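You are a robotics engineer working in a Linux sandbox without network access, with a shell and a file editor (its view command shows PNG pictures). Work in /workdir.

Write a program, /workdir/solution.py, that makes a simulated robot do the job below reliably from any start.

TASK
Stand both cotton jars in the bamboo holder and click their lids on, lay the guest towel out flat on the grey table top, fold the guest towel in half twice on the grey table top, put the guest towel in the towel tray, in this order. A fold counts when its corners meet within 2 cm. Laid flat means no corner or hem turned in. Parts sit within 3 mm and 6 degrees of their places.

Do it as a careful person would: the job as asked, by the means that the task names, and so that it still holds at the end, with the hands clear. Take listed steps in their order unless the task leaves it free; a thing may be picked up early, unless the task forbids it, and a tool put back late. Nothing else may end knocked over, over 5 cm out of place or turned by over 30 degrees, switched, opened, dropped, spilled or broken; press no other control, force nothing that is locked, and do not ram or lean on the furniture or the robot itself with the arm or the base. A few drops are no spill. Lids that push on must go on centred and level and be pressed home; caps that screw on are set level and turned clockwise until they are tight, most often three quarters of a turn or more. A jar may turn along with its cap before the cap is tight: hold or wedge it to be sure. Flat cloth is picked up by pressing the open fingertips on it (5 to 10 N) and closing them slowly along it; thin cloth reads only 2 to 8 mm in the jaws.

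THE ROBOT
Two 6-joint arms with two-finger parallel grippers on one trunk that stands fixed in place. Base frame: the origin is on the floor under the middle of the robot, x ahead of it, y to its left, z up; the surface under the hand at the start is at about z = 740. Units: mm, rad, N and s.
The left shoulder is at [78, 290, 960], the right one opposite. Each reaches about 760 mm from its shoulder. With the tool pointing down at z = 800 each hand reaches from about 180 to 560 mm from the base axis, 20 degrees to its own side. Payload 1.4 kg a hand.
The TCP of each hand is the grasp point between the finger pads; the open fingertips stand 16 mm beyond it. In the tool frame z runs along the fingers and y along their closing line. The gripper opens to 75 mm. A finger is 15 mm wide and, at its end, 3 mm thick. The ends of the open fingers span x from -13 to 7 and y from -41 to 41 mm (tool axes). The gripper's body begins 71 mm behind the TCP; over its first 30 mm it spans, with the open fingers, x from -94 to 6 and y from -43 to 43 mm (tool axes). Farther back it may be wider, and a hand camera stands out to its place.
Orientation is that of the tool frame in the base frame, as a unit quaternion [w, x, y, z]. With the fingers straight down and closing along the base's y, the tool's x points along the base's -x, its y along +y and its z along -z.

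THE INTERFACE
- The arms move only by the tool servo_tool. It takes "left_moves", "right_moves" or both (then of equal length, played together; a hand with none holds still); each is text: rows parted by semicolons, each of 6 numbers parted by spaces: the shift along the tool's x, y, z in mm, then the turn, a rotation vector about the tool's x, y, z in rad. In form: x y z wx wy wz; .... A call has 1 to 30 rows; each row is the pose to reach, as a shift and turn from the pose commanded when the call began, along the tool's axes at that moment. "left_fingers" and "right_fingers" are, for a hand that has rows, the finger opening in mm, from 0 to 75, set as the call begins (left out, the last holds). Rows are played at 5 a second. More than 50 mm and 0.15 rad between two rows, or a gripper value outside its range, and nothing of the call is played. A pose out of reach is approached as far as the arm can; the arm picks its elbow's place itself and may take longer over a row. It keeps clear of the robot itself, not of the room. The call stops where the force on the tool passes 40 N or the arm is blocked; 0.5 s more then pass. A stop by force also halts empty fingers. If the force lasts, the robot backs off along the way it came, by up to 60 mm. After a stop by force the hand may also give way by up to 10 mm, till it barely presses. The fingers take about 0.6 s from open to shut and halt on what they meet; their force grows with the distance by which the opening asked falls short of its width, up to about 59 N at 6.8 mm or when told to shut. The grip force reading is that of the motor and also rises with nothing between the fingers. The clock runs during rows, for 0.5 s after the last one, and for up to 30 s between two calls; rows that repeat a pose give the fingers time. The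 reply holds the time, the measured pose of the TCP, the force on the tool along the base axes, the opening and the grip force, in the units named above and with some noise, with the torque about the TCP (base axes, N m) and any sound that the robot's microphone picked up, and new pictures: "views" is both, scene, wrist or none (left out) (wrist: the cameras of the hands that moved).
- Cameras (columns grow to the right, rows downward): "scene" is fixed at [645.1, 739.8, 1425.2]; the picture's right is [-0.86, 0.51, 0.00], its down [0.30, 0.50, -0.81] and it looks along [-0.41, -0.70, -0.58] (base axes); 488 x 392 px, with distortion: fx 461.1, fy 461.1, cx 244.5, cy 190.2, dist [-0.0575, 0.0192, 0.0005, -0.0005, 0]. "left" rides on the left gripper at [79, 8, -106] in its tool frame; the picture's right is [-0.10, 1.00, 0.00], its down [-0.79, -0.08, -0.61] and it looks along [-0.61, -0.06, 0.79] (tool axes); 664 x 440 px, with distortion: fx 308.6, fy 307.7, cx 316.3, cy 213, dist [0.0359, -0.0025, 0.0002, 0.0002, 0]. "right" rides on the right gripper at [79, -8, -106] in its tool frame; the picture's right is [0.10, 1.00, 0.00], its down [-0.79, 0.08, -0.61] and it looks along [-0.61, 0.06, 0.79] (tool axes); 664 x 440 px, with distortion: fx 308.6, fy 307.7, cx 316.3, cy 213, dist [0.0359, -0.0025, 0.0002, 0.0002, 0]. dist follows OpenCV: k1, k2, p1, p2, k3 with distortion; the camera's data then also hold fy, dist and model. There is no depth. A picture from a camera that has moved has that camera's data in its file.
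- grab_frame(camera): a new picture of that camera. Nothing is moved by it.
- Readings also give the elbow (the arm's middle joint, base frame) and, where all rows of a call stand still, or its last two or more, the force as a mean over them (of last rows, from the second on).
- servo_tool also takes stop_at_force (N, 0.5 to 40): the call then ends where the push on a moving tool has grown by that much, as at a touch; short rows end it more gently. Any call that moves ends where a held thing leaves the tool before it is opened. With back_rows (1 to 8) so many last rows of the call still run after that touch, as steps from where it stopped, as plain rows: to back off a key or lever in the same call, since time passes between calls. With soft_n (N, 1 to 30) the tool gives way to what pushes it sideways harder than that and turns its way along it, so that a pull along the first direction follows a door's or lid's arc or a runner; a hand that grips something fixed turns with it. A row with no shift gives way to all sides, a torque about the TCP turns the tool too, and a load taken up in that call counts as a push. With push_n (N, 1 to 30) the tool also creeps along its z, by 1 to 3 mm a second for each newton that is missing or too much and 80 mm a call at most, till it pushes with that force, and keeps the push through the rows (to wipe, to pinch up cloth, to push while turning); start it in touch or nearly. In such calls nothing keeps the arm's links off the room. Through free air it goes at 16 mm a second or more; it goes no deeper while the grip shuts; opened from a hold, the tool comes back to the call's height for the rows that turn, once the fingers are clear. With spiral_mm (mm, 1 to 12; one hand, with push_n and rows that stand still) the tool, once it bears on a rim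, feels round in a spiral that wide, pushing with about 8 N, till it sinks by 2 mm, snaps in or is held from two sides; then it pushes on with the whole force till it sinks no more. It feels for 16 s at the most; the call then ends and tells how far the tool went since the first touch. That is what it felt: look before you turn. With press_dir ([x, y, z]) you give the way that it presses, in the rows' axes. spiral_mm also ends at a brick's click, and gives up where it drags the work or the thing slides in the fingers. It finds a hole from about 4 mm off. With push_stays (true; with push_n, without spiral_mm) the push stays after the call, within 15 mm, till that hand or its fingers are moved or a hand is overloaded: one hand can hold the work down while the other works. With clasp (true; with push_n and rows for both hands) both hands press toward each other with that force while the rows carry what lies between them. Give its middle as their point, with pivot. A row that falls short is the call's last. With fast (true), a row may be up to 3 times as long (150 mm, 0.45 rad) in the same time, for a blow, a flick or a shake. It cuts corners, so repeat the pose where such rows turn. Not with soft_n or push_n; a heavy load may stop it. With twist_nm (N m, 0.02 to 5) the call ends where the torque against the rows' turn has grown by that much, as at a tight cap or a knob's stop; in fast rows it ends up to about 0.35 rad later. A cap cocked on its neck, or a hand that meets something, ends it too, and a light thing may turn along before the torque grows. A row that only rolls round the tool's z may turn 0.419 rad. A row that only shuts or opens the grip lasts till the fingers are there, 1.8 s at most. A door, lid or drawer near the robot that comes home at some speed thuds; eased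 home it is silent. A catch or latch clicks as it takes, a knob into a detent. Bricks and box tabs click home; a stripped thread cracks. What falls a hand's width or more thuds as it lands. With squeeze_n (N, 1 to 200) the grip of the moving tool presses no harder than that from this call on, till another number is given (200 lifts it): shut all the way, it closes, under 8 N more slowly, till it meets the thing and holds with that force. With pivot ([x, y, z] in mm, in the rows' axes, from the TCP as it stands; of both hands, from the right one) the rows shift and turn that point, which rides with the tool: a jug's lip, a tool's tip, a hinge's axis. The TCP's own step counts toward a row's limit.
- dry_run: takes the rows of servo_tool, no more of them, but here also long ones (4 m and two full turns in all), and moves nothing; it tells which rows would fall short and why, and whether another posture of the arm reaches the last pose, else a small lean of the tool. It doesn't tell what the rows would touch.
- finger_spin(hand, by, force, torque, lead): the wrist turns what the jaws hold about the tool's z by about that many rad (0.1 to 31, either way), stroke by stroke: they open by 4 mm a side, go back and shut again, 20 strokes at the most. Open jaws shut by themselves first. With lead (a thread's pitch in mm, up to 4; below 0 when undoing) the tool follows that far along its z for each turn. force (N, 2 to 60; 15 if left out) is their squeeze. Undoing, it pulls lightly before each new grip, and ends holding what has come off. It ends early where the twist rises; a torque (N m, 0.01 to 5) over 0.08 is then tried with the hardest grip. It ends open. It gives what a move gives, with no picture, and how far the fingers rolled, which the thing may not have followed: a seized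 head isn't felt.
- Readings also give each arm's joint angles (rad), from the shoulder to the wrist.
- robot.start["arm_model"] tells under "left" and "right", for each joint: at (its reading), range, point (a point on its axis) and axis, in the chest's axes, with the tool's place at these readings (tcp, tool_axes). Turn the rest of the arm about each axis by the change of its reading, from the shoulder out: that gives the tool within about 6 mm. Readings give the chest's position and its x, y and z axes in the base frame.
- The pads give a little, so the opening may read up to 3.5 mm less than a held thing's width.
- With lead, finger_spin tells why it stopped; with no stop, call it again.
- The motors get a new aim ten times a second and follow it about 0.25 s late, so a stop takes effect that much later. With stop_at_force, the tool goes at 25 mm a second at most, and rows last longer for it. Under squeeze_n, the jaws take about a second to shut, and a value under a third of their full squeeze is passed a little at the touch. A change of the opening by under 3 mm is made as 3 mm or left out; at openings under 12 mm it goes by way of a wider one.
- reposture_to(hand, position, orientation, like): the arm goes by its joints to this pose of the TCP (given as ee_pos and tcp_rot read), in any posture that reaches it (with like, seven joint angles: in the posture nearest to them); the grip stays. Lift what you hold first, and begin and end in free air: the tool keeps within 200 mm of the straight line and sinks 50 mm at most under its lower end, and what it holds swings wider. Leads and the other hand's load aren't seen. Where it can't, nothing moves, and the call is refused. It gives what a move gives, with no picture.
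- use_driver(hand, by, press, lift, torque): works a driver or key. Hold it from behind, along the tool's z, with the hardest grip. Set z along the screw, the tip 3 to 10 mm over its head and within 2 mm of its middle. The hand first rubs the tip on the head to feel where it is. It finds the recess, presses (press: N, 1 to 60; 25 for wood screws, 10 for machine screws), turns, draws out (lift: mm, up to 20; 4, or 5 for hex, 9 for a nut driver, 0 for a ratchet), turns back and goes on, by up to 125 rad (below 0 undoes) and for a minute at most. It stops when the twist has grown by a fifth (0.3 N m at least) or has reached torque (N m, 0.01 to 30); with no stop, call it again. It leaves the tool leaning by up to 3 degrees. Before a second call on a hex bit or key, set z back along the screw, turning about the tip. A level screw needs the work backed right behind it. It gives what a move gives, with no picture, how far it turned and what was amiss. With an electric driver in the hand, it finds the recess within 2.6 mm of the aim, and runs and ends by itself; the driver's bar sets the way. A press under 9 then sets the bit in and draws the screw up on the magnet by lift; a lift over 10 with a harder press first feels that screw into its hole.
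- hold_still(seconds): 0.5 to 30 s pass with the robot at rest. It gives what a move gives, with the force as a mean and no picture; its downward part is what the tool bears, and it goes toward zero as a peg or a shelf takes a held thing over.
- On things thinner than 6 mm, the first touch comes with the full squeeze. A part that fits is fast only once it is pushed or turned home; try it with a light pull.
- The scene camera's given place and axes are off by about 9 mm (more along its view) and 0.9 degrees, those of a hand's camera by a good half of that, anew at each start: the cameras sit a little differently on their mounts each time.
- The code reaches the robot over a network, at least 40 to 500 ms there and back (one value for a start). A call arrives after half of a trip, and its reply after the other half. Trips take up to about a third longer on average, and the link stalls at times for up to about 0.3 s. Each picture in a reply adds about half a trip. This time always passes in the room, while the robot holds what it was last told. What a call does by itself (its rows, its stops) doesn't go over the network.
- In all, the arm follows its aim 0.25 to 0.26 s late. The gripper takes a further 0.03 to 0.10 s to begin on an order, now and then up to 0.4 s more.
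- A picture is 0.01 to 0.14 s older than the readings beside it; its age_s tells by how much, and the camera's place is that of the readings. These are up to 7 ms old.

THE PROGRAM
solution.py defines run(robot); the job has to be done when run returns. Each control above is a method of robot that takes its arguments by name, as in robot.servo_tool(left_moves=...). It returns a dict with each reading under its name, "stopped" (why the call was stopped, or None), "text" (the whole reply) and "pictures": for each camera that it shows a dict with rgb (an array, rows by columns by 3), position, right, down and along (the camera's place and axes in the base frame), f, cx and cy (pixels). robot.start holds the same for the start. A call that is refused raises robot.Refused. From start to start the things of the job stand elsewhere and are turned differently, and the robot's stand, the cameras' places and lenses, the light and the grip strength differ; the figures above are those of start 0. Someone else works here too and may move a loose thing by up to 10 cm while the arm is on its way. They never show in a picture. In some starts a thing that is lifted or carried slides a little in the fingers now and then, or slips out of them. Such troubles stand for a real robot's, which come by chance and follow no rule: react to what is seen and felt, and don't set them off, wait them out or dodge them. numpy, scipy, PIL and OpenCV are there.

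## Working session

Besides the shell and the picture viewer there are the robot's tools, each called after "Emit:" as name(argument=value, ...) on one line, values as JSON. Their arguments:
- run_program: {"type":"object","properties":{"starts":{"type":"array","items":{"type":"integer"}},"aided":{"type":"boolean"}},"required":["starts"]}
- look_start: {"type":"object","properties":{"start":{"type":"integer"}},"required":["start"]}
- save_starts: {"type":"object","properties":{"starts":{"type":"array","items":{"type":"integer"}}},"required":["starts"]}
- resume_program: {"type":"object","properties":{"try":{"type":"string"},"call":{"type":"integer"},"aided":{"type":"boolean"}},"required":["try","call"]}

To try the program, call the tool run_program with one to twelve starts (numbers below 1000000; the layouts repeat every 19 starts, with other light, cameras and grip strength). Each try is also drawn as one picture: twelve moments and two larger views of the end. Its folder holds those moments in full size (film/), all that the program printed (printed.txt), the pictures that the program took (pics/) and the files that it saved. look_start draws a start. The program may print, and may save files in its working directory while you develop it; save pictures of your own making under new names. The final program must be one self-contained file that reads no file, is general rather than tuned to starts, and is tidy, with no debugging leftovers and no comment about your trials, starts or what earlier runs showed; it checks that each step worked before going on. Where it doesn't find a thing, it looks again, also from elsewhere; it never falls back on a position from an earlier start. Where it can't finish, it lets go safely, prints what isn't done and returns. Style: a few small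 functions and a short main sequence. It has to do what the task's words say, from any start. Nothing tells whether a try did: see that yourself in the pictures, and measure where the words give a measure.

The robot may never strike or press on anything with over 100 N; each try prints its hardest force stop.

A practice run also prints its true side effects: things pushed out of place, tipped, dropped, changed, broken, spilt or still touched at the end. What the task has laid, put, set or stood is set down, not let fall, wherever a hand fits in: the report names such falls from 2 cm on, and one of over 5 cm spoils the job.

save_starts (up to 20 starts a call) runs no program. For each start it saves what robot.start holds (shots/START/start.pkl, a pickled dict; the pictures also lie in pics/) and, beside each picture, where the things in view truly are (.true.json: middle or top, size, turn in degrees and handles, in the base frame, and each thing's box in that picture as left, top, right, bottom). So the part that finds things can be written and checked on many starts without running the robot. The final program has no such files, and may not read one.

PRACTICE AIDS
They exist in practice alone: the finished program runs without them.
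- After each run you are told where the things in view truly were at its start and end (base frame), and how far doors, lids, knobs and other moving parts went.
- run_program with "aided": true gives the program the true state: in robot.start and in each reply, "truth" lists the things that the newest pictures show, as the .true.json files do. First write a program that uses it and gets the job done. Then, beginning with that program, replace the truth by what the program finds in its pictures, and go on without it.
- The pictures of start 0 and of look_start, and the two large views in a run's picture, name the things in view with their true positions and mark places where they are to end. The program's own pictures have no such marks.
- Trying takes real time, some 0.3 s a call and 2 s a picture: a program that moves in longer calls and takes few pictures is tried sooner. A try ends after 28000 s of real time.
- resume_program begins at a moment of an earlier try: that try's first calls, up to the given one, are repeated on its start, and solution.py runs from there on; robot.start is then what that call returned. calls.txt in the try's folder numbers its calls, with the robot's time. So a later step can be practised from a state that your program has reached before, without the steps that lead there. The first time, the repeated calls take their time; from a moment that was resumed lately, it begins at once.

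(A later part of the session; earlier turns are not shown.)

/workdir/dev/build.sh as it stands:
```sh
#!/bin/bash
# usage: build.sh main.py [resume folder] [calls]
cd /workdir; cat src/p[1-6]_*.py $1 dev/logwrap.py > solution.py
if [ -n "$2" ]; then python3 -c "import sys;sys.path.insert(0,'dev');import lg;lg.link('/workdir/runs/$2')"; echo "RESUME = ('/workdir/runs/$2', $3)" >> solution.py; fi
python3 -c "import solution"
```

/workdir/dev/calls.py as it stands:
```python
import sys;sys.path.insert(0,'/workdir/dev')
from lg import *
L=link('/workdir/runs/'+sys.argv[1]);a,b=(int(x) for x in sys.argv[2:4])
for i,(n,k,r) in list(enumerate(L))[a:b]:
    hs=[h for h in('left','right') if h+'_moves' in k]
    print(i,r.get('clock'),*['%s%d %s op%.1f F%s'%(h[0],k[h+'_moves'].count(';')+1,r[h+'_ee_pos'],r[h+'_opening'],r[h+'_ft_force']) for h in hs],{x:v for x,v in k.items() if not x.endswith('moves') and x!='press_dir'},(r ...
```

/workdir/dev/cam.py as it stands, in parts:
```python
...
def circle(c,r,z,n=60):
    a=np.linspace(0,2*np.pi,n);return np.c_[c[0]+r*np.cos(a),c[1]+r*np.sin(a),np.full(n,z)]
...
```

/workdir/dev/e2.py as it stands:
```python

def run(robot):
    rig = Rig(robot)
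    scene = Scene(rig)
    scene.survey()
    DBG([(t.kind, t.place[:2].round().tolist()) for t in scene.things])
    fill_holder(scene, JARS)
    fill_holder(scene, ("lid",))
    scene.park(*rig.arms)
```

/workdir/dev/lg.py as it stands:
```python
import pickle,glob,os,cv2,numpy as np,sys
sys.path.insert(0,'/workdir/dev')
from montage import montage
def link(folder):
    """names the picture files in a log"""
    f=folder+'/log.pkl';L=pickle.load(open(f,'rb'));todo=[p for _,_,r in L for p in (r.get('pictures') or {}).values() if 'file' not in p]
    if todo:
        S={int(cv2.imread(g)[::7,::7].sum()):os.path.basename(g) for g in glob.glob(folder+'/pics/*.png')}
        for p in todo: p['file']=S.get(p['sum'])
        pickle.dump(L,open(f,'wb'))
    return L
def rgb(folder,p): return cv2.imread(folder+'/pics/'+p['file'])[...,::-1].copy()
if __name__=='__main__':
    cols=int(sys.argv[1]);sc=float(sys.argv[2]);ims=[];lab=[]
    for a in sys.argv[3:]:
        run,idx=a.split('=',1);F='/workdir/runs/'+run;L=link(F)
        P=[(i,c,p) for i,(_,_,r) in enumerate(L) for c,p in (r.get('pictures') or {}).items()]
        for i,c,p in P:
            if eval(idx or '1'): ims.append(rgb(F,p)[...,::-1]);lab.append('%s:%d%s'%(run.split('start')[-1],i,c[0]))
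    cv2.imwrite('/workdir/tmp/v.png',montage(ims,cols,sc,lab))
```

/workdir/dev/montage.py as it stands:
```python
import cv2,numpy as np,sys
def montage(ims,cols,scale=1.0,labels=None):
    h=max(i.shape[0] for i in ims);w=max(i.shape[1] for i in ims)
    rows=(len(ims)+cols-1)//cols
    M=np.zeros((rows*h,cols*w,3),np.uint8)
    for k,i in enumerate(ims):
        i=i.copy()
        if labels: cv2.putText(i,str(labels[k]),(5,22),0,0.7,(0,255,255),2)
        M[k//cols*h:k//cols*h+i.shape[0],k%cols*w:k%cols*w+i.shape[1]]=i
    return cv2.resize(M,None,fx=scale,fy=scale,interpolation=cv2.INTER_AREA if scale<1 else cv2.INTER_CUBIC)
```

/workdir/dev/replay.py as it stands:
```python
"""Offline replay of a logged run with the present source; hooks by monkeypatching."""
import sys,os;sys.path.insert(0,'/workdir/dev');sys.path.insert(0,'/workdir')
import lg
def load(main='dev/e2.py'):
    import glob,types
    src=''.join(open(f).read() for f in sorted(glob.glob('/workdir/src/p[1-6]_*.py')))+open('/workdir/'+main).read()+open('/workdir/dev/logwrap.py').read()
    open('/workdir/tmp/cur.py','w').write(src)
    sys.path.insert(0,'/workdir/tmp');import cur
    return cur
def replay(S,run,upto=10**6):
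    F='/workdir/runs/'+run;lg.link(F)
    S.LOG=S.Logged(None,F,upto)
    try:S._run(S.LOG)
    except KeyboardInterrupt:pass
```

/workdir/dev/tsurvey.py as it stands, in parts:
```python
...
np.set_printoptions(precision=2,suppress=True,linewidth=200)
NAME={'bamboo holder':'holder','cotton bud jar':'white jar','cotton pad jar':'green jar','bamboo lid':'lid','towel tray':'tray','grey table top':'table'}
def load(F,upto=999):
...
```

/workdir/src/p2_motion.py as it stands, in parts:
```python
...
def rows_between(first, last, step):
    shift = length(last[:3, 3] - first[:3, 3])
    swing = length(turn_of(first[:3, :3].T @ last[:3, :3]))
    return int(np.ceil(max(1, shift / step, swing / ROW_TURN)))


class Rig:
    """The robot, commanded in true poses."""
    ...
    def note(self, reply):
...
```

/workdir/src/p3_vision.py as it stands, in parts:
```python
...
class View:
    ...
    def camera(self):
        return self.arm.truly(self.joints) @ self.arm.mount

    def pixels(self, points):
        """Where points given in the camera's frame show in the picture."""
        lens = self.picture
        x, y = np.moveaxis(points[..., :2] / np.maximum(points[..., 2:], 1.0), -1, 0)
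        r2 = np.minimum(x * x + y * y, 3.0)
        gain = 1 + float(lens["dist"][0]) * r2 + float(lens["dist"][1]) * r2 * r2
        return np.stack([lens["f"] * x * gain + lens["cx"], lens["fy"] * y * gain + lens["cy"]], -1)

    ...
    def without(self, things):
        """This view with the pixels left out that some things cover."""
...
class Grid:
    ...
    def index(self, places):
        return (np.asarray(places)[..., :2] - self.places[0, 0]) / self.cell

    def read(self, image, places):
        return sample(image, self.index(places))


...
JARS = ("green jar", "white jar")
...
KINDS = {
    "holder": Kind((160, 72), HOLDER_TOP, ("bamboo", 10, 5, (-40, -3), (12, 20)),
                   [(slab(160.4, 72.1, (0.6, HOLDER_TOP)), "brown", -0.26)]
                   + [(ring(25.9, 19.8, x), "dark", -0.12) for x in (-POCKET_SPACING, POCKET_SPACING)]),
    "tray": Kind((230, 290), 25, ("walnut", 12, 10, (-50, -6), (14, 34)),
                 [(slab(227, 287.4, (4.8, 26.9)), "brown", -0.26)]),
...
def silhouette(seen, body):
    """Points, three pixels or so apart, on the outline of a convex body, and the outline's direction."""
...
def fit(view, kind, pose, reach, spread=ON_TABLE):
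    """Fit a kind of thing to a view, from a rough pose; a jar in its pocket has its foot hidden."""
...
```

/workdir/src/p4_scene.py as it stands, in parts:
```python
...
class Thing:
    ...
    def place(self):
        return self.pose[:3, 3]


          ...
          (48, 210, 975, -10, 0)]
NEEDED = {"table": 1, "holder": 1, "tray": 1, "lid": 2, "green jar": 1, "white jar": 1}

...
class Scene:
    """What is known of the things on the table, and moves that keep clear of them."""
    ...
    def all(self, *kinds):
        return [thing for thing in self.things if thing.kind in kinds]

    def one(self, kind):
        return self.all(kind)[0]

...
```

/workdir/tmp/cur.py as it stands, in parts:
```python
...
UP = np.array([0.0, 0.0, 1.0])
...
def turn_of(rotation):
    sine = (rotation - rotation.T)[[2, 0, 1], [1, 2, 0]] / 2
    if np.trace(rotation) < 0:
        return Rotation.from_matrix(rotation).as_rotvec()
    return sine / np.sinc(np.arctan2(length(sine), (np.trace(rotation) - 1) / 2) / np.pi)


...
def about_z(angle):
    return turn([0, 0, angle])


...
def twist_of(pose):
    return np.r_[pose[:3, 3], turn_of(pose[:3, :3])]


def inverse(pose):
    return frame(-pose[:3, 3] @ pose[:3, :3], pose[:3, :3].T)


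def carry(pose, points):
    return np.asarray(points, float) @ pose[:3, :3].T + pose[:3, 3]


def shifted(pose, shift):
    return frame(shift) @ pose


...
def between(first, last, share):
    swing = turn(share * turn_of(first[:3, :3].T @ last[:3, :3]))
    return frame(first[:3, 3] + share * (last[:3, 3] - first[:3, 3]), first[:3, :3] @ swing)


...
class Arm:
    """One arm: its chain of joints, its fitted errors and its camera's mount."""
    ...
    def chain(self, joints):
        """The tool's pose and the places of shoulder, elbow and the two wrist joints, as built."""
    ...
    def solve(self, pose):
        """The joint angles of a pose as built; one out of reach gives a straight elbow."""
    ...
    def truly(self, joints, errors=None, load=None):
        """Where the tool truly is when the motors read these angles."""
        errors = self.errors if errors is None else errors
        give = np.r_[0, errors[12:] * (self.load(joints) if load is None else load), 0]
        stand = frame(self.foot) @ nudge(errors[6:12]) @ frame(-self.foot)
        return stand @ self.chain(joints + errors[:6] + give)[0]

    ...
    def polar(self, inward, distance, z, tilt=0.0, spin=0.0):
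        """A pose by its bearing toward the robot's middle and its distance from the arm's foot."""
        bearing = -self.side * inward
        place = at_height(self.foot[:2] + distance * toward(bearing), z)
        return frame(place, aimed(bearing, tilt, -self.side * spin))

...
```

```bash
cd /workdir; cat > tmp/t11.py <<'E'
import sys;sys.path.insert(0,'/workdir/dev')
from replay import *
import pickle,copy
S=load();np=S.np
S.DBG=lambda *a:None
out=[]
old=S.Scene.refind
def hook(sc,view,thing,near=None):
    v=copy.copy(view);v.arm=copy.deepcopy(view.arm);v.clear=view.clear;v.__dict__.pop('layers',None)
    out.append((run,len(S.LOG.log)-1,v,copy.deepcopy(sc.things),sc.things.index(thing),S.LOG.last['truth'],G[0]))
    return old(sc,view,thing,near)
S.Scene.refind=hook
G=[0];olds=S.Scene.survey
def survey(sc):
    olds(sc);T={}
    for _,_,r in S.LOG.log:
        for t in r.get('truth') or []:
            if 'centre' in t and ('jar' in t['name'] or 'holder' in t['name']):T[t['name']]=np.array(t['centre'][:2])
    A=np.array([sc.one(k).place[:2] for k in('holder','white jar','green jar')]);B=np.array([T[k] for k in('bamboo holder','cotton bud jar','cotton pad jar')])
    h=sc.one('holder').place[:2];G[0]=h-B[0]
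S.Scene.survey=survey
for run in sys.argv[2:]:
    try:replay(S,run,48)
    except Exception as e:print(run,repr(e))
pickle.dump(out,open('/workdir/tmp/ref%s.pkl'%sys.argv[1],'wb'))
E
(python3 tmp/t11.py a 014_start11 014_start16 014_start0 014_start5 & python3 tmp/t11.py b 014_start18 014_start1 014_start3; wait) 2>&1 | tail
cat > tmp/t12.py <<'E'
import sys;sys.path.insert(0,'/workdir/dev')
from replay import *
import pickle
S=load();globals().update({k:getattr(S,k) for k in dir(S) if not k.startswith('__')})
from montage import montage
H=pickle.load(open('tmp/refa.pkl','rb'))+pickle.load(open('tmp/refb.pkl','rb'))
def over(v,kind,P,im,col):
    seen=inverse(v.camera)@P
    for body,_,_ in KINDS[kind].outlines:
        Q=carry(seen,silhouette(seen,body)[0])
        for u in v.pixels(Q[Q[:,2]>30]):
            if abs(u).max()<2000: cv2.circle(im,(u*16).astype(int).tolist(),12,col,-1,cv2.LINE_AA,4)
ims=[];lab=[]
for run,i,v,things,k,T,g in H:
    t=things[k]
    if t.kind!='holder':continue
    sc=Scene(None);sc.things=things
    tr=[x for x in T if 'holder' in x['name']]
    if not tr:continue
    tp=np.array(tr[0]['centre'][:2])+g
    bare=v.without(sc.all(*JARS));f=fit(bare,'holder',t.pose,8)
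    e=f and (v.camera@f.seen)[:2,3]-tp
    print(run[4:],i,'prior',t.place[:2]-tp,'fit',e,f and '%.2f %.2f'%(f.shown,f.matched))
    if (run[4:],i) in eval(sys.argv[1]):
        im=v.picture['rgb'][...,::-1].copy();im[~bare.clear]//=2;over(v,'holder',t.pose,im,(255,0,0))
        if f:over(v,'holder',v.camera@f.seen,im,(0,0,255))
        ims.append(im[:300,100:560]);lab.append('%s %d'%(run[4:],i))
cv2.imwrite('tmp/v.png',montage(ims,3,1,lab))
E
python3 tmp/t12.py "[('start11',26),('start11',30),('start18',28),('start16',19),('start16',34),('start1',24)]"
```

```text
014_start18 Failed('the lid is not to be found')
start11 17 prior [-0.5  0.3] fit [-0.4  1.5] 0.52 1.00
start11 21 prior [-1.9  1.3] fit [-1.1  1.8] 0.44 1.00
start11 26 prior [-1.3  1.3] fit [5.2 1.3] 0.48 1.00
start11 30 prior [4.9 1.3] fit [12.5  0.1] 0.45 0.98
start11 46 prior [40.4  9.1] fit None None
start11 48 prior [40.4  9.1] fit None None
start16 15 prior [-0.3  0.3] fit [-0.9  1. ] 0.53 0.95
start16 19 prior [1.2 8.4] fit [-0.7 -1.1] 0.29 1.00
start16 31 prior [40.2 -3.2] fit [32.5 -1.9] 0.53 0.39
start16 33 prior [40.2 -3.2] fit [39.1 -5.3] 1.00 0.34
start16 34 prior [-0.1 -1.3] fit [-0.4 -4.1] 0.33 0.47
start16 36 prior [-0.1 -1.3] fit [0.1 0.3] 0.93 0.98
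start16 37 prior [0.2 0.2] fit [ 0.4 -1.4] 0.34 0.48
start16 39 prior [0.2 0.2] fit [0.3 0.2] 0.93 0.98
start16 40 prior [0.4 0.2] fit [ 0.1 -1.5] 0.35 0.52
start16 42 prior [0.4 0.2] fit [-0.4  0.2] 0.93 0.98
start16 43 prior [-0.1  0.3] fit [ 0.5 -1.1] 0.34 0.52
start16 45 prior [-0.1  0.3] fit [-0.1  0.3] 0.93 0.99
start16 46 prior [0.1 0.4] fit [-0.5 -0.4] 0.29 0.90
start16 48 prior [0.1 0.4] fit [0.9 0.4] 0.93 0.99
start0 15 prior [0.1 0. ] fit [ 0.2 -1.1] 0.73 0.98
start0 21 prior [-1.4 -1.1] fit [ 0.4 -1.2] 0.56 1.00
start0 22 prior [ 0.5 -1.2] fit [0.1 0. ] 0.70 1.00
start5 15 prior [-0.3  0. ] fit [-1.9 -1.1] 0.56 0.99
start5 19 prior [-1.4 -0.7] fit [ 0.3 -0.8] 0.45 1.00
start5 28 prior [-0.7 -0.5] fit [0.3 2. ] 0.46 1.00
start5 32 prior [-0.9  1.9] fit [-0.2  0.4] 0.48 0.99
start5 42 prior [-13.5  -2.3] fit None None
start5 43 prior [-13.5  -2.3] fit [ 0.9 -0.2] 0.27 0.98
start5 44 prior [-13.5  -2.3] fit [ 0.  -0.5] 0.36 0.89
start18 15 prior [ 0.4 -0.1] fit [-0.4 -0.3] 0.57 0.99
start18 19 prior [ 0.6 -0.9] fit [ 1.3 -0.1] 0.50 1.00
start18 24 prior [1.7 0. ] fit [ 1.2 -0.9] 0.51 1.00
start18 28 prior [ 0.3 -0.8] fit None None
start18 39 prior [3.2 3.2] fit [ 2.3 -0.9] 0.26 0.31
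start18 40 prior [3.2 3.2] fit [1.7 0.6] 0.43 0.75
start1 15 prior [0.7 0.8] fit [1.5 2.8] 0.59 0.97
start1 19 prior [2.5 2.5] fit [1.5 2.5] 0.47 1.00
start1 24 prior [2.2 1.4] fit [2.6 1.7] 0.50 0.99
start1 31 prior [-13.4   0.7] fit [2.4 0.2] 0.38 1.00
start1 32 prior [2.3 0.2] fit [1.6 0.3] 0.51 0.99
start1 36 prior [-1.4 -0.7] fit [2.2 1.5] 0.46 1.00
start3 15 prior [ 0.8 -0.6] fit [1.8 2. ] 0.58 0.99
start3 19 prior [2.1 0.8] fit [1.7 0.2] 0.43 1.00
start3 25 prior [1.8 0.1] fit [1.6 1.4] 0.27 0.97
start3 27 prior [1.8 0.1] fit [1.4 1.4] 0.70 0.87
start3 28 prior [1.5 1.3] fit [2.  0.8] 0.27 0.96
start3 30 prior [1.5 1.3] fit [2.1 1.6] 0.70 0.87
start3 31 prior [2.1 1.4] fit [2.1 0.3] 0.30 0.92
start3 35 prior [ 1.4 -0.6] fit [0.8 0.2] 0.41 1.00
start3 46 prior [-12.   -5.4] fit [-0.9  0. ] 0.17 0.87
start3 47 prior [-12.   -5.4] fit [-0.   0.4] 0.43 0.97
```

View /workdir/tmp/v.png

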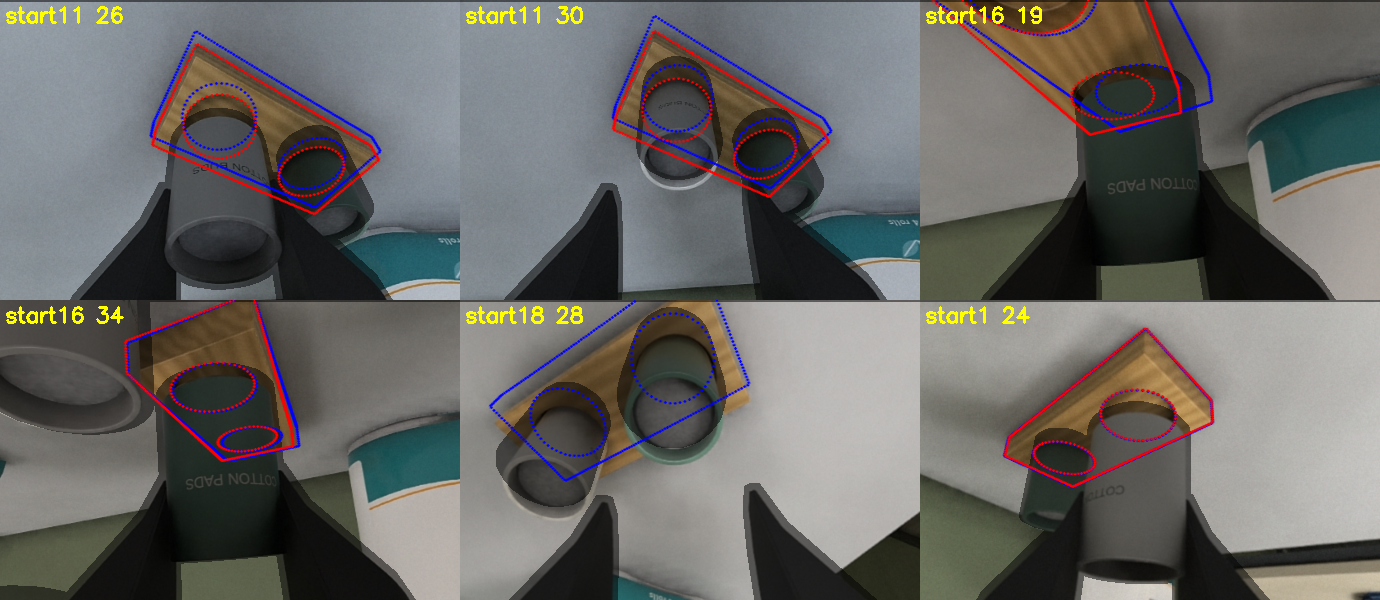

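```bash
cd /workdir; cat > tmp/t13.py <<'E'
import sys;sys.path.insert(0,'/workdir/dev')
from replay import *
import pickle,copy
S=load();globals().update({k:getattr(S,k) for k in dir(S) if not k.startswith('__')})
H=pickle.load(open('tmp/refa.pkl','rb'))+pickle.load(open('tmp/refb.pkl','rb'))
first={}
for run,i,v,things,k,T,g in H:
    if run[4:] not in ('start11','start18') or i>40:continue
    first.setdefault(run,v.arm.errors.copy())
    L=lg.link('/workdir/runs/'+run);r=L[i][2];a=v.arm
    d=twist_of(inverse(a.truly(v.joints,first[run]))@a.truly(v.joints))
    np.set_printoptions(precision=2)
    print(run[4:],i,things[k].kind,'j',np.array(r[a.name+'_joint angles']),'solve-j',(v.joints-r[a.name+'_joint angles']).round(3).tolist(),'adj',d[:3].round(1),(57*d[3:]).round(1),'age',v.picture.get('age_s'),'F',np.array(r[a.name+'_ft_force']))
E
python3 tmp/t13.py | cut -c1-260;  python3 dev/calls.py 014_start11 25 31 | cut -c1-200; python3 dev/calls.py 014_start18 24 29 | cut -c1-200
```

```text
25 120.2 l6 [270.4, 433.6, 794.4] op48.1 F[-1.0, -0.9, 3.3] {'squeeze_n': 40, 'left_fingers': 0}  
26 123.7 l13 [573.5, 301.3, 865.4] op48.1 F[-7.9, -0.6, -2.6] {'views': 'wrist'}  
27 126.5 l5 [590.1, 300.3, 814.9] op48.1 F[4.9, 0.7, 0.1] {}  
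28 128.7 l7 [590.5, 301.1, 801.3] op48.1 F[9.1, 0.0, 7.2] {'stop_at_force': 14}  
29 130.5 l4 [594.6, 301.0, 798.8] op66.2 F[-10.0, -0.7, 0.4] {'left_fingers': 66}  
30 132.7 l7 [581.7, 301.1, 887.4] op66.2 F[-10.3, 0.3, -0.8] {'views': 'wrist'}  
24 120.1 l16 [458.9, 543.2, 864.9] op47.9 F[-6.5, -3.3, -2.1] {'views': 'wrist'}  
25 123.1 l6 [461.2, 543.1, 814.0] op47.9 F[-10.3, -5.6, -0.9] {}  
26 125.6 l8 [459.7, 543.3, 797.8] op47.9 F[6.6, 3.9, 7.8] {'stop_at_force': 14}  
27 127.5 l4 [459.0, 542.7, 793.0] op65.7 F[-5.5, -2.6, 1.1] {'left_fingers': 66}  
28 129.8 l7 [487.6, 559.1, 876.0] op65.7 F[-10.7, -5.1, -4.1] {'views': 'wrist'}  Traceback (most recent call last):
  File "/workdir/tmp/t13.py", line 13, in <module>
    print(run[4:],i,things[k].kind,'j',np.array(r[a.name+'_joint angles']),'solve-j',(v.joints-r[a.name+'_joint angles']).round(3).tolist(),'adj',d[:3].round(1),(57*d[3:]).round(1),'age',v.picture.get('age_s'),'F',np.array(r[a.name+'_ft_force']))
                                                                                      ~~~~~~~~^~~~~~~~~~~~~~~~~~~~~~~~~~
ValueError: operands could not be broadcast together with shapes (6,) (7,) 
```

```bash
cd /workdir; sed -i "s/np.array(r\[a.name+'_joint angles'\]),'solve-j',(v.joints-r\[a.name+'_joint angles'\])/np.delete(r[a.name+'_joint angles'],2),'solve-j',(v.joints-np.delete(r[a.name+'_joint angles'],2))/" tmp/t13.py; python3 tmp/t13.py | cut -c1-260
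```

```text
start11 11 green jar j [-0.29 -0.1   2.39  0.24  1.55  0.05] solve-j [-0.0, 0.001, -0.001, 0.002, -0.0, 0.0] adj [0. 0. 0.] [0. 0. 0.] age 0.111 F [-0.9  0.3  2.1]
start11 12 green jar j [-0.46  0.36  1.4   1.38  1.56  0.05] solve-j [0.001, -0.002, 0.002, -0.0, -0.001, 0.001] adj [ 0.4 -0.2  0. ] [-0.  -0.1 -0. ] age 0.116 F [-3.5 -2.6 -1.9]
start11 13 green jar j [-0.48 -0.3   2.55  0.29  1.54  0.04] solve-j [-0.001, -0.0, 0.001, -0.001, -0.001, -0.0] adj [-0.  -0.1  0.6] [ 0.  -0.1  0. ] age 0.123 F [2.5 1.2 0.1]
start11 14 green jar j [-0.48 -0.1   2.58  0.06  1.54  0.04] solve-j [0.001, 0.001, -0.001, 0.003, 0.001, 0.002] adj [-0.1 -0.   0.8] [-0.  -0.2  0. ] age 0.117 F [-2.8 -0.8  0.6]
start11 17 holder j [-0.14  0.74  1.34  0.45  1.55  0.05] solve-j [0.001, 0.001, -0.0, 0.001, 0.0, -0.001] adj [-1.  -0.1 -1.3] [-0.1 -0.3  0. ] age 0.1 F [-7.7 -1.3 -0.3]
start11 21 holder j [-0.15  0.73  1.28  0.53  1.53  0.04] solve-j [-0.0, 0.001, -0.003, 0.004, 0.001, 0.002] adj [-0.3 -0.3 -1. ] [-0.1 -0.2  0. ] age 0.107 F [ 7.3  0.2 -0.2]
start11 22 white jar j [-0.59 -0.15  2.33  0.73  1.63  0.53] solve-j [-0.0, -0.0, 0.0, 0.001, -0.0, -0.001] adj [0.9 0.  1.1] [ 0.  -0.2 -0. ] age 0.102 F [1.8 2.  0.4]
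start11 23 white jar j [-0.6  -0.04  2.42  0.52  1.63  0.52] solve-j [-0.001, -0.0, 0.001, 0.0, -0.001, 0.0] adj [ 0.7 -0.   1.1] [ 0.  -0.2 -0. ] age 0.095 F [ 0.3 -0.1  1.7]
start11 26 holder j [-0.02  0.99  0.81  1.08  1.54  0.05] solve-j [0.001, -0.001, 0.001, -0.002, 0.002, 0.001] adj [ 0.3 -0.4 -0.4] [-0.1 -0.1 -0. ] age 0.114 F [-7.9 -0.6 -2.6]
start11 30 holder j [-0.01  1.07  0.57  1.23  1.54  0.04] solve-j [0.0, 0.002, -0.004, 0.004, 0.002, 0.0] adj [ 0.6 -0.4  0.2] [-0. -0. -0.] age 0.118 F [-10.3   0.3  -0.8]
start11 31 lid j [ 0.26 -0.31  2.63  0.25  1.36 -0.28] solve-j [0.001, -0.0, 0.001, -0.0, -0.0, 0.002] adj [ 0.8 -0.3  1.1] [-0.1 -0.1 -0. ] age 0.112 F [ 2.3 -0.9  1.2]
start11 32 lid j [0.4  0.45 1.39 1.38 1.53 0.06] solve-j [0.001, -0.001, 0.0, -0.0, 0.001, -0.0] adj [ 0.6 -0.3  1.2] [-0.  -0.1 -0. ] age 0.097 F [-5.1  2.5 -1.5]
start11 33 lid j [ 0.26 -0.32  2.63  0.26  1.36 -0.28] solve-j [-0.001, 0.001, -0.002, 0.001, -0.002, -0.002] adj [ 0.4 -0.4  1.2] [-0.1 -0.2  0. ] age 0.095 F [ 2.2 -1.7  0. ]
start11 34 lid j [ 0.3  -0.1   2.66 -0.01  1.38 -0.25] solve-j [-0.001, 0.0, -0.001, -0.001, -0.0, -0.001] adj [ 0.6 -0.6  1.6] [-0.1 -0.  -0. ] age 0.125 F [-2.6  1.7  0.5]
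start11 37 green jar j [-0.14  0.7   1.21  0.6   1.54  0.03] solve-j [-0.001, -0.001, 0.002, -0.002, -0.001, 0.001] adj [ 0.9 -0.7  0.6] [-0.  0. -0.] age 0.113 F [-7.6 -0.9 -1.7]
start18 11 white jar j [-0.55  0.1   2.08  0.74  1.6   0.01] solve-j [0.001, 0.001, 0.0, 0.0, -0.0, -0.0] adj [0. 0. 0.] [0. 0. 0.] age 0.044 F [1.9 0.5 1.6]
start18 12 white jar j [-0.54  0.22  2.14  0.56  1.6   0.01] solve-j [0.001, -0.001, 0.002, -0.002, 0.001, -0.001] adj [ 2.3 -0.2 -0.8] [ 0.1  0.  -0. ] age 0.038 F [0.4 1.1 0.6]
start18 15 holder j [-0.38  0.92  0.93  1.07  1.6   0.02] solve-j [-0.001, -0.002, 0.002, -0.003, -0.0, 0.001] adj [ 0.9 -0.1  1.2] [ 0.1  0.2 -0. ] age 0.035 F [-7.5 -2.7 -1.9]
start18 19 holder j [-0.38  0.96  0.79  1.19  1.61  0.02] solve-j [0.001, -0.001, 0.001, -0.002, -0.001, -0.0] adj [-0.2 -0.  -0.5] [ 0.1 -0.1 -0. ] age 0.015 F [-8.6 -3.1 -1.8]
start18 20 green jar j [0.15 0.04 2.18 0.89 1.59 0.03] solve-j [-0.0, -0.001, -0.0, 0.0, -0.0, -0.001] adj [ 1.8  0.  -0.2] [-0. -0. -0.] age 0.032 F [ 3.2 -0.1  0.5]
start18 21 green jar j [0.15 0.12 2.28 0.7  1.59 0.02] solve-j [0.001, -0.0, 0.002, -0.001, 0.0, 0.001] adj [ 3.3  0.1 -0.5] [-0.  0. -0.] age 0.03 F [-0.6 -1.3  1.3]
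start18 24 holder j [-0.54  1.02  0.75  1.31  1.61  0.01] solve-j [-0.0, 0.001, -0.001, 0.0, 0.001, 0.002] adj [-0.4  0.  -0.8] [ 0.1 -0.1 -0. ] age 0.025 F [-6.5 -3.3 -2.1]
start18 28 holder j [-0.53  1.16  0.44  1.4   1.61  0.02] solve-j [-0.0, -0.002, 0.007, -0.004, 0.0, -0.0] adj [-1.3  0.1 -1.3] [ 0.1 -0.2 -0. ] age 0.042 F [-10.7  -5.1  -4.1]
start18 29 lid j [-0.92  0.05  2.22  0.48  1.62 -0.  ] solve-j [-0.001, 0.001, -0.0, 0.001, 0.001, 0.0] adj [ 2.2 -0.  -0.8] [ 0.1  0.1 -0.1] age 0.042 F [2.6 3.1 0.1]
start18 30 lid j [-0.94  0.2   2.26  0.3   1.61 -0.01] solve-j [-0.0, 0.0, -0.002, 0.001, -0.002, -0.002] adj [ 2.3 -0.2 -1.2] [ 0.1  0.1 -0.1] age 0.026 F [ 0.  -0.3  1.7]
start18 33 white jar j [-0.38  0.69  1.16  0.92  1.61  0.01] solve-j [0.001, 0.002, -0.002, 0.001, -0.0, -0.0] adj [-0.2 -0.1 -1. ] [ 0.  -0.1 -0. ] age 0.039 F [-5.3 -3.1 -1.8]
start18 39 holder j [-0.36  0.61  1.39  0.73  1.62  0.02] solve-j [-0.0, -0.001, 0.001, -0.002, -0.001, 0.001] adj [ 0.2 -0.1 -1.2] [ 0.  -0.1 -0. ] age 0.03 F [ 0.6 -0.4 -1.9]
start18 40 holder j [-0.44  0.85  0.7   1.47  1.61  0.03] solve-j [0.0, -0.001, 0.003, -0.001, -0.001, -0.002] adj [-0.7 -0.1 -0.8] [ 0.  -0.1 -0. ] age 0.032 F [-1.7 -0.8  0.4]
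```

```bash
cd /workdir; cat > dev/e4.py <<'E'

def run(robot):
    rig = Rig(robot)
    arm = rig.arms[0]
    out = []
    state = {"order": arm.reading.copy()}
    def to(pose, step, tag=None, **k):
        n = rows_between(state["order"], pose, step)
        rows = [inverse(state["order"]) @ between(state["order"], pose, (i + 1) / n) for i in range(n)]
        r = robot.servo_tool(left_moves="; ".join(" ".join("%.4f" % v for v in twist_of(p)) for p in rows), **k)
        rig.note(r)
        state["order"] = pose
        out.append((tag, pose, arm.reading, arm.force, np.array(r["left_moment"]), r["clock"], r["stopped"]))
        if r["stopped"]: state["order"] = arm.reading
    for tilt, dist in ((10, 450), (30, 560), (45, 630)):
        P = arm.polar(-0.55, dist, 830, np.radians(tilt))
        to(P, 40, left_fingers=0, squeeze_n=20)
        to(P, 40)
        z = 0
        while arm.force[2] < 24 and z < 130 and not out[-1][-1]:
            z += 15 if z < 40 else 3
            to(shifted(P, -z * UP), 20, (tilt, z))
        for k in range(3): to(shifted(P, -(z - 3) * UP), 20, (tilt, z - 3))
        to(P, 30)
    pickle.dump(out, open("k.pkl", "wb"))
E
dev/build.sh dev/e4.py
```

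```text
(no output)
```

Emit:
run_program(starts=[9])

```text
start 9: the program ran to its end; ended at 66 s after 70 calls; force stops 0; side effects: none; picture: runs/015_start9/film.png
truly, at the start (base frame, mm): bamboo holder middle [525.0, 292.0, 750.0], turned -91.0 degrees; cotton bud jar middle [339.0, 170.0, 775.0], turned 154.0 degrees; cotton pad jar middle [630.0, 260.0, 775.0], turned 59.0 degrees; bamboo lid middle [412.0, 359.0, 754.0], turned -68.0 degrees; bamboo lid middle [436.0, 237.0, 754.0], turned -45.0 degrees; guest towel middle [453.0, -78.0, 759.0], its own corners [[406.0, -113.0, 743.0], [519.0, -169.0, 743.0], [523.0, 89.0, 743.0], [333.0, -101.0, 762.0]], 35% lying open; grey table top top [588.0, -50.0, 740.0], turned -90.0 degrees; tray top [438.0, -425.0, 746.0], turned -90.0 degrees
truly, at the end (base frame, mm): bamboo holder middle [525.0, 292.0, 750.0], turned -91.0 degrees; cotton bud jar middle [339.0, 170.0, 775.0], turned 154.0 degrees; cotton pad jar middle [630.0, 260.0, 775.0], turned 59.0 degrees; bamboo lid middle [412.0, 359.0, 754.0], turned -68.0 degrees; bamboo lid middle [436.0, 237.0, 754.0], turned -45.0 degrees; guest towel middle [453.0, -78.0, 759.0], its own corners [[406.0, -113.0, 743.0], [519.0, -169.0, 743.0], [523.0, 89.0, 743.0], [333.0, -101.0, 762.0]], 35% lying open; grey table top top [588.0, -50.0, 740.0], turned -90.0 degrees; tray top [438.0, -425.0, 746.0], turned -90.0 degrees; pack of toilet rolls middle [838.0, 470.0, 840.0], turned -95.0 degrees
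calls 71 clock 66.2 real 52
```

```bash
cd /workdir; cat > tmp/t14.py <<'E'
import sys,re;sys.path.insert(0,'/workdir/dev')
from tsurvey import *
D=pickle.load(open('runs/015_start9/k.pkl','rb'));arm=Arm('left')
def jac(j):
    T=arm.chain(j)[0];J=[]
    for k in range(6):
        U=arm.chain(j+np.eye(6)[k]*1e-5)[0];J.append(np.r_[(U-T)[:3,3]/1000,turn_of(U[:3,:3]@T[:3,:3].T)]/1e-5)
    return np.array(J).T
for tag,P,R,F,M,t,s in D:
    if tag is None or (F[2]<3 and tag[1]<60):continue
    j=arm.solve(R);dq=arm.solve(P)-j;tau=-jac(j).T@np.r_[F,M]
    print(tag,'R',R[[0,2],3].round(1),'cmd-R',(P-R)[[0,2],3].round(1),'F',F.round(1),'dq',(1000*dq[1:4]).round(0),'tau',tau[1:4].round(2),s or '')
E
python3 tmp/t14.py
```

```text
(10, 45) R [443.3 787.9] cmd-R [ 0.3 -2.9] F [0.5 0.3 3.2] dq [ 6.  1. -5.] tau [1.42 0.88 0.08] 
(10, 60) R [443.1 770.5] cmd-R [ 0.5 -0.5] F [-3.4 -1.6  1.4] dq [ 2. -1. -1.] tau [-0.11 -1.02 -0.92] 
(10, 63) R [443.  768.2] cmd-R [ 0.6 -1.2] F [-0.7  0.1  1.8] dq [ 5. -4.  1.] tau [ 0.64  0.18 -0.17] 
(10, 66) R [442.9 765. ] cmd-R [ 0.7 -1. ] F [-1.1 -0.1  0.2] dq [ 7. -8.  3.] tau [-0.13 -0.34 -0.27] 
(10, 69) R [442.8 761.6] cmd-R [ 0.8 -0.6] F [-4.7 -3.4  0.5] dq [ 2. -1. -3.] tau [-0.99 -2.04 -1.47] 
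(10, 72) R [443.2 759.1] cmd-R [ 0.4 -1.1] F [1.4 2.3 0.7] dq [ 5. -5.  2.] tau [0.74 0.98 0.54] 
(10, 75) R [443.2 757.3] cmd-R [ 0.4 -2.3] F [-3.9 -2.2  4.6] dq [ 6. -1. -6.] tau [ 1.07 -0.61 -1.1 ] 
(10, 78) R [442.9 756.6] cmd-R [ 0.7 -4.6] F [-1.5 -0.9  9.8] dq [  8.   4. -17.] tau [ 3.71  1.37 -0.6 ] 
(10, 81) R [442.4 755.8] cmd-R [ 1.2 -6.8] F [-4.  -3.4 13.9] dq [ 14.   3. -22.] tau [ 4.79  1.05 -1.41] 
(10, 84) R [442.7 755.1] cmd-R [ 0.9 -9.1] F [-4.8 -3.7 15.9] dq [ 17.   9. -32.] tau [ 5.49  1.19 -1.61] 
(10, 87) R [442.6 754.2] cmd-R [  1.  -11.2] F [-3.3 -0.9 21.9] dq [ 19.  13. -41.] tau [ 8.55  3.41 -1.05] 
(10, 90) R [442.4 753.7] cmd-R [  1.2 -13.7] F [-2.3 -0.9 25.4] dq [ 24.  16. -50.] tau [10.16  4.41 -0.93] 
(10, 87) R [442.5 754.3] cmd-R [  1.1 -11.3] F [ 0.2  2.2 23.2] dq [ 20.  12. -41.] tau [ 9.93  5.24 -0.06] 
(10, 87) R [442.5 754.3] cmd-R [  1.1 -11.3] F [ 0.   0.5 22.6] dq [ 20.  12. -41.] tau [ 9.45  4.73 -0.32] 
(10, 87) R [442.5 754.3] cmd-R [  1.1 -11.3] F [ 1.1  1.3 22.8] dq [ 20.  12. -41.] tau [ 9.78  5.23 -0.02] 
(30, 60) R [537.8 772.4] cmd-R [-0.4 -2.4] F [0.3 0.3 1.3] dq [ 5.  1. -6.] tau [0.73 0.5  0.16] 
(30, 63) R [537.8 768.9] cmd-R [-0.4 -1.9] F [0.2 0.5 1.9] dq [ 4.  1. -6.] tau [1.08 0.71 0.23] 
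(30, 66) R [537.6 765.2] cmd-R [-0.2 -1.2] F [3.9 1.8 0.8] dq [ 2.  2. -5.] tau [1.15 1.55 0.94] 
(30, 69) R [537.4 762.9] cmd-R [ 0.  -1.9] F [5.6 3.8 3.4] dq [ 3.  2. -6.] tau [3.03 3.17 1.69] 
(30, 72) R [537.1 761.8] cmd-R [ 0.3 -3.8] F [1.8 0.4 8. ] dq [ 8.  0. -9.] tau [4.52 2.93 0.91] 
(30, 75) R [536.8 761.3] cmd-R [ 0.6 -6.3] F [-7.3 -4.9  9.3] dq [ 12.   4. -19.] tau [ 3.22 -0.08 -1.32] 
(30, 78) R [536.9 760.3] cmd-R [ 0.5 -8.3] F [-1.4 -0.5 13.9] dq [ 18.  -0. -19.] tau [7.12 3.76 0.71] 
(30, 81) R [536.7 759.5] cmd-R [  0.7 -10.5] F [-8.1 -4.5 16.6] dq [ 22.   3. -28.] tau [ 6.92  1.9  -0.95] 
(30, 84) R [536.3 758.5] cmd-R [  1.1 -12.5] F [-7.3 -4.4 21.3] dq [ 25.   5. -36.] tau [ 9.44  3.45 -0.56] 
(30, 87) R [536.5 757.7] cmd-R [  0.9 -14.7] F [-10.8  -7.6  24.6] dq [ 28.  11. -46.] tau [10.38  3.02 -1.27] 
(30, 84) R [536.4 758.7] cmd-R [  1.  -12.7] F [-2.7 -2.2 21.9] dq [ 25.   7. -37.] tau [10.76  5.31  0.63] 
(30, 84) R [536.4 758.7] cmd-R [  1.  -12.7] F [-2.4 -1.6 21.5] dq [ 25.   7. -37.] tau [10.66  5.38  0.73] 
(30, 84) R [536.4 758.7] cmd-R [  1.  -12.7] F [-3.3 -1.2 20.8] dq [ 25.   7. -37.] tau [10.14  4.93  0.51] 
(45, 60) R [597.  771.3] cmd-R [ 0.1 -1.3] F [3.1 2.1 1.8] dq [ 4. -1. -5.] tau [1.69 1.67 0.88] 
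(45, 63) R [597.2 768.4] cmd-R [-0.1 -1.4] F [-1.2 -0.4  2.3] dq [ 4. -0. -6.] tau [1.14 0.45 0.04] 
(45, 66) R [596.8 765.4] cmd-R [ 0.3 -1.4] F [-2.9 -1.9  2.1] dq [ 5. -1. -8.] tau [ 0.58 -0.3  -0.43] 
(45, 69) R [597.2 763.9] cmd-R [-0.1 -2.9] F [-8.1 -5.3  7.1] dq [  5.   4. -14.] tau [ 2.39 -0.37 -1.01] 
(45, 72) R [597.3 763.6] cmd-R [-0.2 -5.6] F [-8.1 -5.3  9.7] dq [ 12.   3. -19.] tau [ 3.9   0.52 -0.72] 
(45, 75) R [597.5 762.6] cmd-R [-0.4 -7.6] F [-9.8 -6.1 13.5] dq [ 16.   2. -23.] tau [ 5.8   1.31 -0.61] 
(45, 78) R [597.  761.4] cmd-R [ 0.1 -9.4] F [-13.4  -9.2  17.2] dq [ 21.   2. -28.] tau [ 7.12  1.23 -1.04] 
(45, 81) R [597.2 760.9] cmd-R [ -0.1 -11.9] F [-14.7  -8.5  19.7] dq [ 27.   1. -33.] tau [ 8.46  1.89 -0.87] 
(45, 84) R [597.  759.9] cmd-R [  0.1 -13.9] F [-8.6 -4.6 23.5] dq [ 28.   7. -45.] tau [12.01  5.29  0.89] 
(45, 87) R [596.9 758.9] cmd-R [  0.2 -15.9] F [-16.2  -9.   28. ] dq [ 30.  15. -58.] tau [13.05  4.33 -0.22] 
(45, 84) R [596.7 759.6] cmd-R [  0.4 -13.6] F [-11.5  -6.   23.5] dq [ 26.  13. -52.] tau [11.39  4.34  0.25] 
(45, 84) R [596.7 759.6] cmd-R [  0.4 -13.6] F [-10.7  -6.9  24. ] dq [ 28.   9. -47.] tau [11.72  4.57  0.36] 
(45, 84) R [596.7 759.6] cmd-R [  0.4 -13.6] F [-10.7  -7.8  23.7] dq [ 28.   9. -47.] tau [11.43  4.3   0.21] 
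```

```bash
cd /workdir; python3 - <<'E'
s=open('dev/e4.py').read()
s=s[:s.index("    for tilt, dist in")]+'''    def jac(j):
        T=arm.chain(j)[0];J=[]
        for k in range(6):
            U=arm.chain(j+np.eye(6)[k]*1e-5)[0];J.append((U-T)[:3,3]/1000/1e-5)
        return np.array(J).T
    for tilt, dist, K4, spin in ((45, 630, 60, 0), (45, 630, 30, 0), (45, 630, 18, 0), (30, 560, 30, 0), (30, 560, 30, 0.5)):
        P = arm.polar(-0.55, dist, 800, np.radians(tilt))
        P[:3, :3] = about_z(spin) @ P[:3, :3]
        to(P, 40, left_fingers=0, squeeze_n=20)
        to(P, 40)
        z = 0
        while (arm.reading[2, 3] - state["order"][2, 3] < 4 or z < 25) and z < 130 and not out[-1][-1]:
            z += 3 if z > 20 else 12
            to(shifted(P, -z * UP), 20)
        Q = shifted(P, -(z - 3) * UP)
        j = arm.solve(Q)
        for f in (0, 6, 12, 18, 24, 24):
            dq = jac(j).T @ (-f * UP) / [420, 420, 280, K4, K4, K4]
            to(arm.chain(j + dq)[0], 6, (tilt, K4, f))
            if out[-1][-1]: break
        to(Q, 6)
        to(P, 30)
    pickle.dump(out, open("k.pkl", "wb"))
'''
open('dev/e4.py','w').write(s)
s=open('tmp/t14.py').read().replace('015_start9','016_start9').replace(" or (F[2]<3 and tag[1]<60)","").replace("'R',R[[0,2],3].round(1)","'R',R[:3,3].round(1),'pitch %.3f'%j[1:4].sum()").replace("dq[1:4]","dq[1:5]").replace("tau[1:4]","tau[1:5]").replace("'cmd-R',(P-R)[[0,2],3].round(1),","")
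open('tmp/t14.py','w').write(s)
E
dev/build.sh dev/e4.py
```

```text
(no output)
```

Emit:
run_program(starts=[9], aided=true)

```text
start 9: the program ran to its end; ended at 103 s after 91 calls; force stops 0; side effects: none; picture: runs/016_start9/film.png
truly, at the start (base frame, mm): bamboo holder middle [525.0, 292.0, 750.0], turned -91.0 degrees; cotton bud jar middle [339.0, 170.0, 775.0], turned 154.0 degrees; cotton pad jar middle [630.0, 260.0, 775.0], turned 59.0 degrees; bamboo lid middle [412.0, 359.0, 754.0], turned -68.0 degrees; bamboo lid middle [436.0, 237.0, 754.0], turned -45.0 degrees; guest towel middle [453.0, -78.0, 759.0], its own corners [[406.0, -113.0, 743.0], [519.0, -169.0, 743.0], [523.0, 89.0, 743.0], [333.0, -101.0, 762.0]], 35% lying open; grey table top top [588.0, -50.0, 740.0], turned -90.0 degrees; tray top [438.0, -425.0, 746.0], turned -90.0 degrees
truly, at the end (base frame, mm): bamboo holder middle [525.0, 292.0, 750.0], turned -91.0 degrees; cotton bud jar middle [339.0, 170.0, 775.0], turned 154.0 degrees; cotton pad jar middle [630.0, 260.0, 775.0], turned 59.0 degrees; bamboo lid middle [412.0, 359.0, 754.0], turned -68.0 degrees; bamboo lid middle [436.0, 237.0, 754.0], turned -45.0 degrees; guest towel middle [453.0, -78.0, 759.0], its own corners [[406.0, -113.0, 743.0], [519.0, -169.0, 743.0], [523.0, 89.0, 743.0], [333.0, -101.0, 762.0]], 35% lying open; grey table top top [588.0, -50.0, 740.0], turned -90.0 degrees; tray top [438.0, -425.0, 746.0], turned -90.0 degrees; pack of toilet rolls middle [838.0, 470.0, 840.0], turned -95.0 degrees
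calls 92 clock 103.0 real 91
```

```bash
cd /workdir; python3 tmp/t14.py
```

```text
(45, 60, 0) R [595.9 628.6 764.4] pitch 2.357 F [-3.2 -2.   6.2] dq [ 13. -11.  -3.   4.] tau [2.98 1.08 0.04 0.03] 
(45, 60, 6) R [595.3 628.8 762.7] pitch 2.359 F [-3.7 -1.8 12.3] dq [19. -3. 12.  4.] tau [ 6.51  3.1   0.71 -0.02] 
(45, 60, 12) R [594.8 628.2 760.8] pitch 2.362 F [-9.5 -5.9 16.6] dq [25.  3. 28.  3.] tau [ 7.77  2.56 -0.06  0.01] 
(45, 60, 18) R [594.4 627.7 759.1] pitch 2.361 F [-11.2  -6.9  23.1] dq [33.  4. 49.  0.] tau [11.24  4.26  0.4   0.03] 
(45, 60, 24) R [593.7 628.  756.9] pitch 2.368 F [-11.4  -7.   28.2] dq [35. 20. 55.  1.] tau [14.24  6.    0.99  0.04] 
(45, 60, 24) R [593.7 628.1 756.9] pitch 2.368 F [-11.5  -7.7  29. ] dq [35. 21. 54.  1.] tau [14.61  6.13  0.98  0.16] 
(45, 30, 0) R [596.3 628.4 764.1] pitch 2.362 F [-6.1 -4.2  7. ] dq [  8.   0. -14.   2.] tau [ 2.8   0.32 -0.54  0.09] 
(45, 30, 6) R [595.2 628.5 762.4] pitch 2.359 F [-8.4 -5.8 11.1] dq [19. -6. 28.  0.] tau [ 4.71  0.93 -0.54  0.06] 
(45, 30, 12) R [594.7 628.7 760.7] pitch 2.364 F [-3.6 -2.7 16.4] dq [23.  8. 50.  2.] tau [8.91 4.48 1.18 0.06] 
(45, 30, 18) R [594.4 627.5 759. ] pitch 2.363 F [-2.9 -0.8 20.1] dq [32.  6. 88. -1.] tau [11.44  6.29  2.   -0.04] 
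(45, 30, 24) R [592.4 626.9 756.5] pitch 2.370 F [-4.  -1.8 24.6] dq [ 41.   8. 116.   1.] tau [13.87  7.47  2.34 -0.01] 
(45, 30, 24) R [592.3 626.9 756.3] pitch 2.370 F [-5.1 -3.1 24.3] dq [ 41.   7. 116.   1.] tau [13.38  6.88  2.    0.01] 
(45, 18, 0) R [596.5 628.1 764.4] pitch 2.362 F [1.7 0.4 5.4] dq [  9.   0. -14.   2.] tau [3.44 2.32 0.91 0.11] 
(45, 18, 6) R [595.1 628.1 762.4] pitch 2.365 F [-6.3 -2.9  9.9] dq [16.  4. 33.  0.] tau [ 4.62  1.49 -0.07 -0.16] 
(45, 18, 12) R [594.1 628.2 760.3] pitch 2.370 F [-6.1 -3.4 15. ] dq [21. 13. 78. -1.] tau [ 7.68  3.31  0.6  -0.05] 
(45, 18, 18) R [592.4 626.7 757.7] pitch 2.376 F [-3.3 -1.4 20.7] dq [ 31.  11. 127.  -2.] tau [11.7   6.33  1.97 -0.07] 
(45, 18, 24) R [590.  625.8 754. ] pitch 2.390 F [-4.5 -2.  23.8] dq [ 34.  22. 161.  -1.] tau [13.37  7.1   2.18 -0.13] 
(45, 18, 24) R [590.1 625.8 754.1] pitch 2.390 F [-4.3 -2.5 23.3] dq [ 34.  23. 161.  -1.] tau [13.03  6.87  2.07 -0.02] 
(30, 30, 0) R [536.5 591.9 763.4] pitch 2.620 F [6.1 3.9 2. ] dq [ 8. -6. -4. -1.] tau [ 2.38  2.91  1.71 -0.04] 
(30, 30, 6) R [535.9 591.8 761.6] pitch 2.622 F [3.6 1.4 7.7] dq [13. -0. 14. -2.] tau [4.73 3.5  1.33 0.14] 
(30, 30, 12) R [535.  591.8 760.4] pitch 2.626 F [-0.3 -1.4  9.7] dq [18.  8. 27. -1.] tau [4.94 2.6  0.47 0.2 ] 
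(30, 30, 18) R [534.3 591.4 758.7] pitch 2.624 F [ 0.5  0.8 17. ] dq [28.  3. 55.  1.] tau [ 9.17  5.43  1.44 -0.05] 
(30, 30, 24) R [533.9 590.6 756.9] pitch 2.632 F [-2.7 -2.6 23.2] dq [29. 18. 62. -2.] tau [11.56  5.78  0.85  0.17] 
(30, 30, 24) R [534.1 590.6 757. ] pitch 2.632 F [-5.4 -1.7 22.1] dq [28. 20. 61. -3.] tau [10.6   4.83  0.34 -0.2 ] 
(30, 30, 0) R [536.4 591.9 761.8] pitch 2.683 F [-0.8 -1.2  5.1] dq [11. -5. -7.  1.] tau [2.43 1.08 0.   0.08] 
(30, 30, 6) R [535.7 592.  760.3] pitch 2.681 F [ 3.4  0.4 11.1] dq [ 21. -10.  19.  -5.] tau [6.44 4.27 1.37 0.07] 
(30, 30, 12) R [535.  592.1 759.1] pitch 2.687 F [ 1.6  0.1 15.4] dq [23.  4. 25. -9.] tau [ 8.44  5.04  1.3  -0.13] 
(30, 30, 18) R [534.3 592.1 757.6] pitch 2.689 F [-1.4 -1.8 19.9] dq [ 28.   9.  41. -22.] tau [10.12  5.22  0.76 -0.32] 
(30, 30, 24) R [532.3 591.6 755.2] pitch 2.693 F [-2.4 -1.8 23.8] dq [ 37.   5.  62. -28.] tau [11.94  6.03  0.77 -0.4 ] 
(30, 30, 24) R [532.2 591.6 755.2] pitch 2.693 F [-1.6 -1.5 24. ] dq [ 37.   4.  62. -28.] tau [12.25  6.4   1.02 -0.36] 
```

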